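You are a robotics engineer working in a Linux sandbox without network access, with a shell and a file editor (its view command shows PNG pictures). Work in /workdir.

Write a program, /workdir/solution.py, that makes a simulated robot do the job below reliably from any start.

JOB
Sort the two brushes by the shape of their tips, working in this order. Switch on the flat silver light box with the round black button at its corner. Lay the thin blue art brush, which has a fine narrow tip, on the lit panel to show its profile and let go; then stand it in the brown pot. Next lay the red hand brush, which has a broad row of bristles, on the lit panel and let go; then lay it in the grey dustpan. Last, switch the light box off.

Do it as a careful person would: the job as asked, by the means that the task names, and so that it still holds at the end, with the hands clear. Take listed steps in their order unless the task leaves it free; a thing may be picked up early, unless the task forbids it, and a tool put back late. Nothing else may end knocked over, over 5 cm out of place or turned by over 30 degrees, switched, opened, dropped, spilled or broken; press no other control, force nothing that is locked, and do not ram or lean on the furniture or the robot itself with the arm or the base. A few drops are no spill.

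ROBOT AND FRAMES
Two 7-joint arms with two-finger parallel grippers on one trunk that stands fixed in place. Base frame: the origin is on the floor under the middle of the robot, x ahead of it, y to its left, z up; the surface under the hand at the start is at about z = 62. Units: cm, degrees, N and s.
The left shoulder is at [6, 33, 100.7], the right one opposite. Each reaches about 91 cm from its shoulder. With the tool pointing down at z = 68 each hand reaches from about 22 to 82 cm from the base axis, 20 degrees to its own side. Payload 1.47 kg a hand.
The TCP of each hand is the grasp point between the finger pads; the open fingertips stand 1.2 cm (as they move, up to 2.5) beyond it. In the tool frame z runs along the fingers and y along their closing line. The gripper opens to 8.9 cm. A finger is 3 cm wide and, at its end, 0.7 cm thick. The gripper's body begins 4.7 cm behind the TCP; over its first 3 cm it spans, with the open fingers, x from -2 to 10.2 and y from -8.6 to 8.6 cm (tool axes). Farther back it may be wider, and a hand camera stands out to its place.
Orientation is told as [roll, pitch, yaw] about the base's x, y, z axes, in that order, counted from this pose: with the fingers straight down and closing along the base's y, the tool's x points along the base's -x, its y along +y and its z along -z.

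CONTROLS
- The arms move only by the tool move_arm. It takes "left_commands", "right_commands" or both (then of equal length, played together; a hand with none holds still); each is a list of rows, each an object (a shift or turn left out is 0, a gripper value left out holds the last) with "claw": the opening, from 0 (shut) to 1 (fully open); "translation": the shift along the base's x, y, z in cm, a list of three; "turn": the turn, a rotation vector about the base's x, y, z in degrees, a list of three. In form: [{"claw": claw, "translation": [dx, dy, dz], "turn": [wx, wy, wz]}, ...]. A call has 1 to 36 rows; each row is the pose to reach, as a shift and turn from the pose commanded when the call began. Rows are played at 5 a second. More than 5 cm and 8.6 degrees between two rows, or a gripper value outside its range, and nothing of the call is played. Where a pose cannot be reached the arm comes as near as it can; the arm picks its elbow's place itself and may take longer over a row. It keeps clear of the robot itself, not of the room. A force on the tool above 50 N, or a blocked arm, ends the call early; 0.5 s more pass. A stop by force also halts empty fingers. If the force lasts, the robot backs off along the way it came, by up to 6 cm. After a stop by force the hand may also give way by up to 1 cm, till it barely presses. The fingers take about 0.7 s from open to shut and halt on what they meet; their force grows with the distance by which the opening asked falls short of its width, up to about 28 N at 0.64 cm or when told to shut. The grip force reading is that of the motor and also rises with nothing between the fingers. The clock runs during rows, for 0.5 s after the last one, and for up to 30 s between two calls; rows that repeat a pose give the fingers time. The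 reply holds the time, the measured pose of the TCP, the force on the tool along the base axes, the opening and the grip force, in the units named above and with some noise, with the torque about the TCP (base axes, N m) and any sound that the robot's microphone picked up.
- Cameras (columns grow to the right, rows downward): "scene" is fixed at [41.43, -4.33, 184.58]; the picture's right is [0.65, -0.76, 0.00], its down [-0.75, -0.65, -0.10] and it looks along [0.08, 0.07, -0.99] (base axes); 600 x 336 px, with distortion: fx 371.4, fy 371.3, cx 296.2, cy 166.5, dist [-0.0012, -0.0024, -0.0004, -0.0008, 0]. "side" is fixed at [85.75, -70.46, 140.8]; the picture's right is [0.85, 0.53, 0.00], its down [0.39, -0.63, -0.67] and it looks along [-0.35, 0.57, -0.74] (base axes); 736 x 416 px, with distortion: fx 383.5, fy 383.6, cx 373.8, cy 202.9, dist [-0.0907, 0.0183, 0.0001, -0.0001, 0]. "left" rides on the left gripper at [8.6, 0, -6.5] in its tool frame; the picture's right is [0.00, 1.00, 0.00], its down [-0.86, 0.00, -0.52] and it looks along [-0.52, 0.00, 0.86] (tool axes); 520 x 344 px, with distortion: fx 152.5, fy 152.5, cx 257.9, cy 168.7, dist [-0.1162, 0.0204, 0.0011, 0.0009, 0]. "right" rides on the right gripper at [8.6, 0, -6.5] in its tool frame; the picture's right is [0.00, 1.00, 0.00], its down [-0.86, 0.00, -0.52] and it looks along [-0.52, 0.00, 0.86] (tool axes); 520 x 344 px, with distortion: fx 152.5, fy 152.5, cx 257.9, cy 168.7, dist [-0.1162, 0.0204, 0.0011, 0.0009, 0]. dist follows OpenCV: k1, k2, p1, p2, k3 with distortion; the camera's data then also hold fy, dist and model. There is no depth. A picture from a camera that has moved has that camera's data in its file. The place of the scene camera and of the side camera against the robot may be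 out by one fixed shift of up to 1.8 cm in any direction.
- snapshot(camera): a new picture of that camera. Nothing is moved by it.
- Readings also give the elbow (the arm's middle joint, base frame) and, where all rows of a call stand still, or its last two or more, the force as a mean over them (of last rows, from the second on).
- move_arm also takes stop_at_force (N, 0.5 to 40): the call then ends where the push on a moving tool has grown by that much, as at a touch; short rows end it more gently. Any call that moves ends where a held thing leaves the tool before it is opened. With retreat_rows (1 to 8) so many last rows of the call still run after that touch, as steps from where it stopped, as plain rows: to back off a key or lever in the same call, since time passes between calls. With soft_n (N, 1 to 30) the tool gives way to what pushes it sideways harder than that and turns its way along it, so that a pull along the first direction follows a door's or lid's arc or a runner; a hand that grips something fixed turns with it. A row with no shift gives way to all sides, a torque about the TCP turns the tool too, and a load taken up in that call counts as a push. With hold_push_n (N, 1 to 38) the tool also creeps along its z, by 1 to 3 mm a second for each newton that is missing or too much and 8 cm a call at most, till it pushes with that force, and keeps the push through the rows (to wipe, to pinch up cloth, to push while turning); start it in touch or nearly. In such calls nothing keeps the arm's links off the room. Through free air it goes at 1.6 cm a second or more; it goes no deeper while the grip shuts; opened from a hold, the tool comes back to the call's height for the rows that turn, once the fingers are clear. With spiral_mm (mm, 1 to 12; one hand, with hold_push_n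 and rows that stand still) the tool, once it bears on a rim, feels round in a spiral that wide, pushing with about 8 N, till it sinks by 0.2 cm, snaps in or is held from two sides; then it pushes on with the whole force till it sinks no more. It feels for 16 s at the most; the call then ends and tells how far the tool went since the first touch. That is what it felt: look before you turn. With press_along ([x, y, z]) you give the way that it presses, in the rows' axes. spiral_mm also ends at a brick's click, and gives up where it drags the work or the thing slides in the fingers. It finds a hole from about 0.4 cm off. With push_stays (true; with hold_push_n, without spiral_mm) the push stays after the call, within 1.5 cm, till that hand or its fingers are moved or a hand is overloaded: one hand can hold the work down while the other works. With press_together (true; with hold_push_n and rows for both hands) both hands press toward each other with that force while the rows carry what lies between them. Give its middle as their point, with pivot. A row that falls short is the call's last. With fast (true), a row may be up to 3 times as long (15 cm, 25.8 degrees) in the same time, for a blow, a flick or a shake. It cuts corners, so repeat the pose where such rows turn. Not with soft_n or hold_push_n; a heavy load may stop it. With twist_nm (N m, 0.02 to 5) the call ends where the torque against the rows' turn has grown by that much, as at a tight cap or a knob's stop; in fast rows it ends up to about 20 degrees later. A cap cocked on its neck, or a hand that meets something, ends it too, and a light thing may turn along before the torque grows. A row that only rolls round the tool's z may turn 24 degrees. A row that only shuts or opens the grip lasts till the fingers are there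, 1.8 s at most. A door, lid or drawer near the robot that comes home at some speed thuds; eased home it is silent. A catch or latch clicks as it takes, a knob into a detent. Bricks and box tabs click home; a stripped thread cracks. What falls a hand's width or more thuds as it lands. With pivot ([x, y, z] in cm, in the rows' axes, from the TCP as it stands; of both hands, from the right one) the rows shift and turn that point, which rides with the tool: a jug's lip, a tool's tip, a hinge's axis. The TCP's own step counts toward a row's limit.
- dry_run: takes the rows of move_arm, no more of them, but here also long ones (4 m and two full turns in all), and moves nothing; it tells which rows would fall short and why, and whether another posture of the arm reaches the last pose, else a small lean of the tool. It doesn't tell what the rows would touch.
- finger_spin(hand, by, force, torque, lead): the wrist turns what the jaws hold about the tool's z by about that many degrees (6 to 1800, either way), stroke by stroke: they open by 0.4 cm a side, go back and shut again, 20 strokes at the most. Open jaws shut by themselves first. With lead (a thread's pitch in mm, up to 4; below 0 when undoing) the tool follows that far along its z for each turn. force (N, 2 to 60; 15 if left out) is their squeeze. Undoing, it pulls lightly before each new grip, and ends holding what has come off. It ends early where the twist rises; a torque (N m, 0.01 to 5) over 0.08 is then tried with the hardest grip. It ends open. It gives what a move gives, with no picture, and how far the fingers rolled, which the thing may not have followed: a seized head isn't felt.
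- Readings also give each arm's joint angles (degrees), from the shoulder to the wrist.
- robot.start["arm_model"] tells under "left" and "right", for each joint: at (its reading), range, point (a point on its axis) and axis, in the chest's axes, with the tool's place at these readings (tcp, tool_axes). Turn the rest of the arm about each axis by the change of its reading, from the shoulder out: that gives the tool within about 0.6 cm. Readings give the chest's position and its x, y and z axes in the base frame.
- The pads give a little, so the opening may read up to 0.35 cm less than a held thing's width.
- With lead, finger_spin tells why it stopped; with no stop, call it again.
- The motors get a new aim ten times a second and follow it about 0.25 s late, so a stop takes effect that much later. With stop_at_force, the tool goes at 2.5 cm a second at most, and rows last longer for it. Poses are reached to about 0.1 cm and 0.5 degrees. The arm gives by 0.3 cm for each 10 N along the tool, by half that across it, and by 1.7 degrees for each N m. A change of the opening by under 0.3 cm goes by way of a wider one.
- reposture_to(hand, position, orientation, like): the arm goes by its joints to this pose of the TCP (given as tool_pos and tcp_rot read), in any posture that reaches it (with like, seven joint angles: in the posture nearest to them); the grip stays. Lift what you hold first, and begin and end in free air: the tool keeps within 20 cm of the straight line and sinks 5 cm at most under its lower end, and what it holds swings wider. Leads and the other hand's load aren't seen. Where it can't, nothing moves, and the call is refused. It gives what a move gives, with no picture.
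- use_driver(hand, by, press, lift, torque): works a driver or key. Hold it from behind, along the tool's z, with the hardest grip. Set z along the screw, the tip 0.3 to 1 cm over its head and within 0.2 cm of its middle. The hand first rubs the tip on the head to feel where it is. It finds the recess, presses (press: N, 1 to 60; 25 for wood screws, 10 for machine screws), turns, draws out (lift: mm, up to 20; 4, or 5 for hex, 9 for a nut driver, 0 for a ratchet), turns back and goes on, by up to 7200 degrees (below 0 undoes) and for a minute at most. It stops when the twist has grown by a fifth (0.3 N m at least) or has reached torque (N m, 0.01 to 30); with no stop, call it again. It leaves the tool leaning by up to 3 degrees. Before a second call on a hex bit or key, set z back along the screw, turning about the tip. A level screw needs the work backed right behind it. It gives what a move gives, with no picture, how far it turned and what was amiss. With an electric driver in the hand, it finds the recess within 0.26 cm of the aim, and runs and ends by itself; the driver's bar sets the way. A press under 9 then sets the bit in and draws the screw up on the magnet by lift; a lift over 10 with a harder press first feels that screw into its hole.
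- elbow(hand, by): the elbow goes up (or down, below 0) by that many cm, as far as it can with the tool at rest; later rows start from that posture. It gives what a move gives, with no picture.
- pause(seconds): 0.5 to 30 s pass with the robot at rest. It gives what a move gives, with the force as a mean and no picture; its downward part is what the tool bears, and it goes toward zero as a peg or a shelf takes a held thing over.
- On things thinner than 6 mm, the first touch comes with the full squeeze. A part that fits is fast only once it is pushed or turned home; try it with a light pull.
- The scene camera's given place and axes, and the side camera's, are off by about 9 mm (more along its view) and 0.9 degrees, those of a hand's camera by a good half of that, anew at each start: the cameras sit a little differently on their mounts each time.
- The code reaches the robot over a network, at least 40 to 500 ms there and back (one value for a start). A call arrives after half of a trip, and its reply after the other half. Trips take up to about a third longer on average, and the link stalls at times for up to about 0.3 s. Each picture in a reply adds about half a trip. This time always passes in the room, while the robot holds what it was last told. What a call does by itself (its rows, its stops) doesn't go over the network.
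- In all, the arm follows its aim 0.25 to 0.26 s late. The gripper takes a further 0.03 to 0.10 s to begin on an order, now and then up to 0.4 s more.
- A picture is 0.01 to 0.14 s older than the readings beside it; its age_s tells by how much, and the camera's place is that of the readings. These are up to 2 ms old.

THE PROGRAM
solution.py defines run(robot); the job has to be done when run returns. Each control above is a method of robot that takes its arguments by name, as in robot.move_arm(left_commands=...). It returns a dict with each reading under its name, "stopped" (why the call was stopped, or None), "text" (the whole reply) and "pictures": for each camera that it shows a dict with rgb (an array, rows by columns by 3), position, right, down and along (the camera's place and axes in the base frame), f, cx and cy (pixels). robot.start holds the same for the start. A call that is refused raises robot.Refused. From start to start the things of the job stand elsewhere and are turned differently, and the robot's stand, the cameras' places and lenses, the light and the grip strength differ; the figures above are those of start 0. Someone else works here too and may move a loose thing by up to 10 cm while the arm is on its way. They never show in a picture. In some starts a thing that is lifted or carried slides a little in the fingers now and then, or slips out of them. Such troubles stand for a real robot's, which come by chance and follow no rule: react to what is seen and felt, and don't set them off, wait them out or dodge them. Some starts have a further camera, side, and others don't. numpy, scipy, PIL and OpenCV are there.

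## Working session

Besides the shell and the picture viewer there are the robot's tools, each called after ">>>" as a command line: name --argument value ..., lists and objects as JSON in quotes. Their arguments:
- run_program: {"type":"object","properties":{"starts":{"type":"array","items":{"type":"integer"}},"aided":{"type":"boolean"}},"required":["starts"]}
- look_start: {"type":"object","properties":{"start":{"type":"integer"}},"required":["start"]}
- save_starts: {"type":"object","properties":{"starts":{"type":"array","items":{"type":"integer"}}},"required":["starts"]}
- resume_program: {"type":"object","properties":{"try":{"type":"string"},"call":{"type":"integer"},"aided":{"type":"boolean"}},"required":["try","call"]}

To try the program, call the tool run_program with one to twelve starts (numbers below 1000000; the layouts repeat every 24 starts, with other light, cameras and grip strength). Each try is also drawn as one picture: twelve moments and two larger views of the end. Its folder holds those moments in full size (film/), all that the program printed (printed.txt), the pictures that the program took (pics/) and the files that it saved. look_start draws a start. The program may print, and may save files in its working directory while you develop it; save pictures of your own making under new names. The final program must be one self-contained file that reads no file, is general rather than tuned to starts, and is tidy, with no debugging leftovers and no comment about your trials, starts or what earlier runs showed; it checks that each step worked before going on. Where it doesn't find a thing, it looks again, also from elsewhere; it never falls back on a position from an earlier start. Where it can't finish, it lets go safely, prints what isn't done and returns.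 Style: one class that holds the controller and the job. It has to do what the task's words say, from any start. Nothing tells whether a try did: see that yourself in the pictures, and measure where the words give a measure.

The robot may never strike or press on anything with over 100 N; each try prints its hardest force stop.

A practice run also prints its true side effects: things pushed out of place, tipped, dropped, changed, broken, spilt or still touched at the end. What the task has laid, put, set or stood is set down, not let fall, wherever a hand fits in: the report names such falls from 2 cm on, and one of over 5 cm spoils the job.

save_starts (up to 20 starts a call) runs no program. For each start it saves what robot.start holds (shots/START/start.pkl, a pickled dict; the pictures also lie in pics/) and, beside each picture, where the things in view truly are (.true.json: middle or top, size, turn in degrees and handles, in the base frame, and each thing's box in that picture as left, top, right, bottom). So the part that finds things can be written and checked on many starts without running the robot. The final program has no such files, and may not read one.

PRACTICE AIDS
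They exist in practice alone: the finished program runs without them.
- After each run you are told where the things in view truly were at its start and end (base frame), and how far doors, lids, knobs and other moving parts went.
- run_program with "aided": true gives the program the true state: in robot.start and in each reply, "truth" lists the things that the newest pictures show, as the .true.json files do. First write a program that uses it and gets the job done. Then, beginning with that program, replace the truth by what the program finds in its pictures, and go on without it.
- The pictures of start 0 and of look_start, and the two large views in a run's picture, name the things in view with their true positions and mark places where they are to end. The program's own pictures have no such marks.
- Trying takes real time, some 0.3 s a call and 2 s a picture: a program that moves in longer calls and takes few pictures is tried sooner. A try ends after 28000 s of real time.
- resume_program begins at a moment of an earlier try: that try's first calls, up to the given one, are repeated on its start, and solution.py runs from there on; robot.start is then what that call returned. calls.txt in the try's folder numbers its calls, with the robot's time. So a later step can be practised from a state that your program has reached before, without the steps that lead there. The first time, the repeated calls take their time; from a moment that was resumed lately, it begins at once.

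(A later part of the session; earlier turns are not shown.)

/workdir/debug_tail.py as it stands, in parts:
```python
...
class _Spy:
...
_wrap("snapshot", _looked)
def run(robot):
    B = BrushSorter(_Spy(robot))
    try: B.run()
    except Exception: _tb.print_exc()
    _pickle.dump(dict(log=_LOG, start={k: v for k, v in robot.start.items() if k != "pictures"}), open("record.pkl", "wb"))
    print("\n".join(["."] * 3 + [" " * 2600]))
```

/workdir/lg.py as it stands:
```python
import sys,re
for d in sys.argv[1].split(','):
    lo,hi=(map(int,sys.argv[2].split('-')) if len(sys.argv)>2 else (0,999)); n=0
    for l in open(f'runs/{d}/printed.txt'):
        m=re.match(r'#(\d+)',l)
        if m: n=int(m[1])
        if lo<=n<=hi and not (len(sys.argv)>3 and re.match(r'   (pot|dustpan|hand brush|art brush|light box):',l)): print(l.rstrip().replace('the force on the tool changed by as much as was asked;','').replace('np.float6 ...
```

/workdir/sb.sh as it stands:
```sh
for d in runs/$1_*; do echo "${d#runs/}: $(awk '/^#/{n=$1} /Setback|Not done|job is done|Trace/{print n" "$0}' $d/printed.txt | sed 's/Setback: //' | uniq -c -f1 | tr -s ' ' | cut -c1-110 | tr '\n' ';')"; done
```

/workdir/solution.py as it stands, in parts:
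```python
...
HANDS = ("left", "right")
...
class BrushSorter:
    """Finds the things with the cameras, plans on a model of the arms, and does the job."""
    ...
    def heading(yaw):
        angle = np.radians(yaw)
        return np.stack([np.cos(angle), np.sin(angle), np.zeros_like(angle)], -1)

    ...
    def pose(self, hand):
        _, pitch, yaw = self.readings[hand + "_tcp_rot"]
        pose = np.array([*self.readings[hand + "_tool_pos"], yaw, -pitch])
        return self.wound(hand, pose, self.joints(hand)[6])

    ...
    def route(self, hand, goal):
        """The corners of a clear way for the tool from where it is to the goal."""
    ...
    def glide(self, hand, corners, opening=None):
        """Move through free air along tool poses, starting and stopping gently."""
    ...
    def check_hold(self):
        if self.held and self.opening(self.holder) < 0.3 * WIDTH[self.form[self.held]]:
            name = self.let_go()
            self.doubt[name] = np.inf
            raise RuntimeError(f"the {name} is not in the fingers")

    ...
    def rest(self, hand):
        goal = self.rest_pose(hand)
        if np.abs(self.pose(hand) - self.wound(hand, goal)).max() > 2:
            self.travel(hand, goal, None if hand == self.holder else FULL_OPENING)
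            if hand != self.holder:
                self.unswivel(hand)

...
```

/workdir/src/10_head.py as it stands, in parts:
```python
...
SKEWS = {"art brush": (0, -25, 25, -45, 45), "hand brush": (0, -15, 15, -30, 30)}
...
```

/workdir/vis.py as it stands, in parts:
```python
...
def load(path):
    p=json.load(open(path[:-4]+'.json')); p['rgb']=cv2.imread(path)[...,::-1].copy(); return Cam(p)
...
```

```bash
cd /workdir && python3 - <<'E'
s=open('debug_tail.py').read()
s=s.replace('''def run(robot):
    B = BrushSorter(_Spy(robot))
''','''def _hooks(B, cfg):
    print("DEV", cfg)
    plan, grasps, reach, skews = B.plan_grasp, B.grasps, B.reach, dict(SKEWS)
    def plan_grasp(name, target):
        want = cfg.get(("force", name, target))
        if not want: return plan(name, target)
        SKEWS[name] = want[1]
        def g(n):
            G, d = grasps(n); return G, d + 6 * (G[:, 4] != want[0])
        B.grasps = g
        try: r = plan(name, target)
        finally: B.grasps = grasps; SKEWS.update(skews)
        return (0, *r[1:])
    def reach2(hand, goal, opening=None):
        f = _sys._getframe(1)
        key = ("drop", B.held, f.f_locals.get("target")) if f.f_code.co_name == "bring" else None
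        if key in cfg:
            share, roll = cfg.pop(key); B.rest(HANDS[hand == "left"])
            corners = np.vstack([B.pose(hand), B.route(hand, goal)]); k = int(share * 4)
            B.glide(hand, np.vstack([corners[1:k + 1], corners[k] + (share * 4 - k) * (corners[k + 1] - corners[k])]))
            t = B.heading(B.pose(hand)[3]) * roll; n = int(abs(roll) // 8) + 1
            B.robot.move_arm(**{hand + "_commands": [{"turn": (t * (i + 1) / n).tolist()} for i in range(n)]})
            B.robot.move_arm(**{hand + "_commands": [{"claw": 0.9}] * 3})
            B.readings.update(B.robot.move_arm(**{hand + "_commands": [{"turn": (-t * (i + 1) / n).tolist(), "claw": 0} for i in range(n)] + [{"turn": (-t).tolist()}] * 5}))
            B.check_hold()
        reach(hand, goal, opening)
    B.plan_grasp, B.reach = plan_grasp, reach2
    if any(k[0] == "force" for k in cfg): B.lies_badly = lambda name: False
def run(robot):
    B = BrushSorter(_Spy(robot))
    for key, cfg in DEV:
        if np.abs(np.array(robot.start["left_tool_pos"] + robot.start["right_tool_pos"]) - key).max() < 0.5: _hooks(B, cfg)
''')
open('debug_tail.py','w').write(s)
E
cat > build.sh <<'E'
#!/bin/bash
cd /workdir
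if [ "$1" = final ]; then cat src/*.py > solution.py; else cat src/*.py debug_tail.py > solution.py; python3 dev.py $1 >> solution.py; fi
python3 -c "import solution" && wc -l solution.py
E
cat > dev.py <<'E'
import pickle,sys
A,H,L,P,D='art brush','hand brush','light box','pot','dustpan'
C={}
if sys.argv[1:]==['hooks']: exec(open('hooks.py').read())
out=[]
for s,c in C.items():
    st=pickle.load(open(f'shots/{s}/start.pkl','rb')); out.append((list(st['left_tool_pos'])+list(st['right_tool_pos']),c))
print('\nDEV =',out)
E
cat > hooks.py <<'E'
C={24:{('force',A,P):(-48,(-45,45)),('force',H,D):(-42,(-30,30))},
   37:{('force',A,L):(-35,(-45,45)),('force',A,P):(-35,(-25,25)),('force',H,L):(-15,(-30,30))},
   38:{('drop',A,L):(0.5,0),('drop',H,L):(0.5,35)},
   40:{('drop',A,P):(0.6,0),('drop',H,D):(0.3,-35)}}
E
./build.sh hooks; python3 -c "
import pickle
for s in (24,37,38,40,0,13): st=pickle.load(open(f'shots/{s}/start.pkl','rb')); print(s,st['left_tool_pos'],st['right_tool_pos'])"
```

```text
1356 solution.py
24 [40.88, 21.72, 102.62] [43.74, -15.09, 99.05]
37 [48.22, 22.95, 94.53] [61.94, -22.72, 97.36]
38 [50.0, 18.78, 96.92] [51.9, -32.63, 92.55]
40 [49.59, 19.78, 97.35] [50.1, -30.99, 100.78]
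0 [49.88, 19.07, 97.55] [36.4, -14.45, 91.74]
13 [47.49, 24.43, 94.23] [35.79, -15.9, 95.92]
```

>>> run_program --starts '[24,37,38,40,2,23]' --aided true

```text
start 24: the program ran to its end; ended at 221 s after 90 calls; force stops 0; side effects: none; picture: runs/017_start24/film.png
truly, at the start (base frame, cm): art brush middle [46.4, 25.3, 62.5], turned 81.0 degrees; light box top top [67.9, 10.0, 64.2], turned -90.0 degrees; brush water pot middle [38.5, 52.8, 66.2], turned -123.0 degrees; hand brush middle [41.0, 3.1, 65.9], turned -90.0 degrees; dustpan middle [58.5, -30.3, 65.2], turned -13.0 degrees
truly, at the end (base frame, cm): light box power button middle [53.0, -6.5, 64.2], slid to -0.0 (shut 0.0, open 0.2); art brush middle [38.8, 56.5, 71.8], turned 86.0 degrees; light box top top [67.9, 10.0, 64.2], turned -90.0 degrees; brush water pot middle [38.5, 52.8, 66.2], turned -123.0 degrees; hand brush middle [66.4, -28.0, 66.3], turned -133.0 degrees; dustpan middle [58.5, -30.3, 65.2], turned -13.0 degrees; fixative sprayer trigger middle [9.5, -65.7, 98.0], turned to -0.0 degrees (shut 0.0, open 20.0); fixative sprayer middle [11.0, -63.0, 91.2], turned 60.0 degrees; cotton rag middle [33.5, -66.4, 80.3], its own corners [[21.5, -55.3, 80.3], [22.0, -76.9, 80.4], [43.9, -76.6, 80.3], [43.5, -55.1, 80.5]], 100% lying open
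truly, parts that move: light box power button slides from 0 (shut) to 2 (open) mm: -0 at the start, -0 to 1.3 on the way, -0 at the end; fixative sprayer trigger turns from 0 (shut) to 20 (open) degrees: -0 at the start, -0 to -0 on the way, -0 at the end; top plan chest drawer slides from 0 (shut) to 613 (open) mm: 0 at the start, 0 to 0 on the way, 0 at the end; second plan chest drawer slides from 0 (shut) to 613 (open) mm: 0 at the start, 0 to 0 on the way, 0 at the end; third plan chest drawer slides from 0 (shut) to 613 (open) mm: 0 at the start, 0 to 0 on the way, 0 at the end; desk lamp switch slides from 0 (shut) to 2 (open) mm: -0 at the start, -0 to -0 on the way, -0 at the end

start 37: the program ran to its end; ended at 278 s after 99 calls; force stops 0; side effects: none; picture: runs/017_start37/film.png
truly, at the start (base frame, cm): light box power button middle [53.0, -11.5, 64.2], slid to -0.0 (shut 0.0, open 0.2); art brush middle [34.3, 25.5, 62.5], turned -89.0 degrees; light box top top [67.9, 5.0, 64.2], turned -90.0 degrees; brush water pot middle [47.0, 44.7, 66.2], turned 112.0 degrees; hand brush middle [45.5, -0.1, 65.9], turned -81.0 degrees; dustpan middle [53.7, -31.9, 65.2], turned 4.0 degrees; paper blending stump middle [61.0, 38.0, 62.7], turned -90.0 degrees; light box middle [67.0, 5.0, 63.1], turned -90.0 degrees; desk lamp middle [75.5, 35.0, 84.8], turned -65.0 degrees
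truly, at the end (base frame, cm): light box power button middle [53.0, -11.5, 64.2], slid to -0.0 (shut 0.0, open 0.2); art brush middle [48.1, 48.3, 71.9], turned 69.0 degrees; light box top top [67.9, 5.0, 64.2], turned -90.0 degrees; brush water pot middle [47.0, 44.7, 66.2], turned 112.0 degrees; hand brush middle [58.2, -27.8, 66.3], turned -106.0 degrees; dustpan middle [53.7, -31.9, 65.2], turned 4.0 degrees
truly, parts that move: light box power button slides from 0 (shut) to 2 (open) mm: -0 at the start, -0 to 1.4 on the way, -0 at the end; top plan chest drawer slides from 0 (shut) to 613 (open) mm: 0 at the start, 0 to 0 on the way, 0 at the end; second plan chest drawer slides from 0 (shut) to 613 (open) mm: 0 at the start, 0 to 0 on the way, 0 at the end; third plan chest drawer slides from 0 (shut) to 613 (open) mm: 0 at the start, 0 to 0 on the way, 0 at the end; desk lamp switch slides from 0 (shut) to 2 (open) mm: -0 at the start, -0 to -0 on the way, -0 at the end; fourth plan chest drawer slides from 0 (shut) to 613 (open) mm: 0 at the start, 0 to 0 on the way, 0 at the end

start 38: the program ran to its end; ended at 235 s after 95 calls; force stops 0; side effects: hand brush was dropped, not set down; picture: runs/017_start38/film.png
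truly, at the start (base frame, cm): light box power button middle [53.0, -16.5, 64.2], slid to -0.0 (shut 0.0, open 0.2); art brush middle [37.8, 21.8, 62.5], turned -135.0 degrees; light box top top [67.9, 0.0, 64.2], turned -90.0 degrees; brush water pot middle [42.2, 38.3, 66.2], turned -36.0 degrees; hand brush middle [36.2, -18.7, 65.9], turned 80.0 degrees; dustpan middle [65.1, -37.2, 65.2], turned -6.0 degrees; paper blending stump middle [61.0, 33.0, 62.7], turned -90.0 degrees; desk lamp middle [75.5, 30.0, 84.8], turned -65.0 degrees; light box middle [67.0, 0.0, 63.1], turned -90.0 degrees
truly, at the end (base frame, cm): art brush middle [42.0, 42.0, 71.8], turned 93.0 degrees; light box top top [67.9, 0.0, 64.2], turned -90.0 degrees; brush water pot middle [42.2, 38.3, 66.2], turned -36.0 degrees; hand brush middle [47.4, -11.0, 64.4], turned 85.0 degrees; dustpan middle [65.1, -37.2, 65.2], turned -6.0 degrees
truly, parts that move: light box power button slides from 0 (shut) to 2 (open) mm: -0 at the start, -0 to 1.4 on the way, -0 at the end; top plan chest drawer slides from 0 (shut) to 613 (open) mm: 0 at the start, 0 to 0 on the way, 0 at the end; second plan chest drawer slides from 0 (shut) to 613 (open) mm: 0 at the start, 0 to 0 on the way, 0 at the end; third plan chest drawer slides from 0 (shut) to 613 (open) mm: 0 at the start, 0 to 0 on the way, 0 at the end; fourth plan chest drawer slides from 0 (shut) to 613 (open) mm: 0 at the start, 0 to 0 on the way, 0 at the end

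start 40: the program ran to its end; ended at 311 s after 127 calls; force stops 0; side effects: none; picture: runs/017_start40/film.png
truly, at the start (base frame, cm): light box power button middle [53.0, -16.5, 64.2], slid to -0.0 (shut 0.0, open 0.2); art brush middle [35.8, 24.6, 62.5], turned -121.0 degrees; light box top top [67.9, 0.0, 64.2], turned -90.0 degrees; brush water pot middle [48.4, 38.0, 66.2], turned 19.0 degrees; hand brush middle [37.7, -4.0, 65.9], turned -99.0 degrees; dustpan middle [59.2, -37.0, 65.2], turned 0.0 degrees; paper blending stump middle [61.0, 33.0, 62.7], turned -90.0 degrees; desk lamp middle [75.5, 30.0, 84.8], turned -65.0 degrees; light box middle [67.0, 0.0, 63.1], turned -90.0 degrees
truly, at the end (base frame, cm): light box power button middle [53.0, -16.5, 64.2], slid to -0.0 (shut 0.0, open 0.2); art brush middle [49.4, 41.6, 71.9], turned 73.0 degrees; light box top top [67.9, 0.0, 64.2], turned -90.0 degrees; brush water pot middle [48.4, 38.0, 66.2], turned 19.0 degrees; hand brush middle [67.6, -34.1, 64.2], turned -122.0 degrees; dustpan middle [59.2, -37.0, 65.2], turned 0.0 degrees
truly, parts that move: light box power button slides from 0 (shut) to 2 (open) mm: -0 at the start, -0 to 1.3 on the way, -0 at the end; top plan chest drawer slides from 0 (shut) to 613 (open) mm: 0 at the start, 0 to 0 on the way, 0 at the end; second plan chest drawer slides from 0 (shut) to 613 (open) mm: 0 at the start, 0 to 0 on the way, 0 at the end; third plan chest drawer slides from 0 (shut) to 613 (open) mm: 0 at the start, 0 to 0 on the way, 0 at the end; fourth plan chest drawer slides from 0 (shut) to 613 (open) mm: 0 at the start, 0 to 0 on the way, 0 at the end; desk lamp switch slides from 0 (shut) to 2 (open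) mm: -0 at the start, -0 to -0 on the way, -0 at the end

start 2: the program ran to its end; ended at 204 s after 80 calls; force stops 0; side effects: none; picture: runs/017_start2/film.png
truly, at the start (base frame, cm): light box power button middle [63.0, -16.5, 64.2], slid to -0.0 (shut 0.0, open 0.2); art brush middle [51.3, 19.8, 62.5], turned 71.0 degrees; light box top top [77.9, 0.0, 64.2], turned -90.0 degrees; brush water pot middle [57.9, 43.4, 66.2], turned 119.0 degrees; hand brush middle [51.0, -6.9, 65.9], turned -90.0 degrees; dustpan middle [60.9, -41.8, 65.2], turned -7.0 degrees; paper blending stump middle [71.0, 33.0, 62.7], turned -90.0 degrees; desk lamp middle [85.5, 30.0, 84.8], turned -65.0 degrees; light box middle [77.0, 0.0, 63.1], turned -90.0 degrees
truly, at the end (base frame, cm): light box power button middle [63.0, -16.5, 64.2], slid to -0.0 (shut 0.0, open 0.2); art brush middle [59.4, 46.8, 71.8], turned 68.0 degrees; light box top top [77.9, 0.0, 64.2], turned -90.0 degrees; brush water pot middle [57.9, 43.4, 66.2], turned 119.0 degrees; hand brush middle [67.1, -38.3, 66.3], turned -118.0 degrees; dustpan middle [60.9, -41.8, 65.2], turned -7.0 degrees
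truly, parts that move: light box power button slides from 0 (shut) to 2 (open) mm: -0 at the start, -0 to 1.4 on the way, -0 at the end; top plan chest drawer slides from 0 (shut) to 613 (open) mm: 0 at the start, 0 to 0 on the way, 0 at the end; second plan chest drawer slides from 0 (shut) to 613 (open) mm: 0 at the start, 0 to 0 on the way, 0 at the end; third plan chest drawer slides from 0 (shut) to 613 (open) mm: 0 at the start, 0 to 0 on the way, 0 at the end; desk lamp switch slides from 0 (shut) to 2 (open) mm: -0 at the start, -0 to -0 on the way, -0 at the end

start 23: the program ran to its end; ended at 274 s after 109 calls; force stops 0; side effects: none; picture: runs/017_start23/film.png
truly, at the start (base frame, cm): light box power button middle [58.0, -6.5, 64.2], slid to -0.0 (shut 0.0, open 0.2); art brush middle [43.0, 25.0, 62.5], turned -90.0 degrees; light box top top [72.9, 10.0, 64.2], turned -90.0 degrees; brush water pot middle [45.9, 52.1, 66.2], turned 82.0 degrees; hand brush middle [46.0, 3.1, 65.9], turned -90.0 degrees; dustpan middle [63.2, -32.4, 65.2], turned 1.0 degrees
truly, at the end (base frame, cm): light box power button middle [58.0, -6.5, 64.2], slid to -0.0 (shut 0.0, open 0.2); art brush middle [46.5, 55.8, 71.8], turned 84.0 degrees; light box top top [72.9, 10.0, 64.2], turned -90.0 degrees; brush water pot middle [45.9, 52.1, 66.2], turned 82.0 degrees; hand brush middle [67.9, -28.9, 66.3], turned -109.0 degrees; dustpan middle [63.2, -32.4, 65.2], turned 1.0 degrees; fixative sprayer trigger middle [14.5, -65.7, 98.0], turned to -0.0 degrees (shut 0.0, open 20.0); fixative sprayer middle [16.0, -63.0, 91.2], turned 60.0 degrees; cotton rag middle [38.5, -66.4, 80.3], its own corners [[26.5, -55.3, 80.3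], [27.0, -76.9, 80.4], [48.9, -76.6, 80.3], [48.5, -55.1, 80.5]], 100% lying open
truly, parts that move: light box power button slides from 0 (shut) to 2 (open) mm: -0 at the start, -0 to 1.4 on the way, -0 at the end; fixative sprayer trigger turns from 0 (shut) to 20 (open) degrees: -0 at the start, -0 to -0 on the way, -0 at the end; top plan chest drawer slides from 0 (shut) to 613 (open) mm: 0 at the start, 0 to 0 on the way, 0 at the end
```

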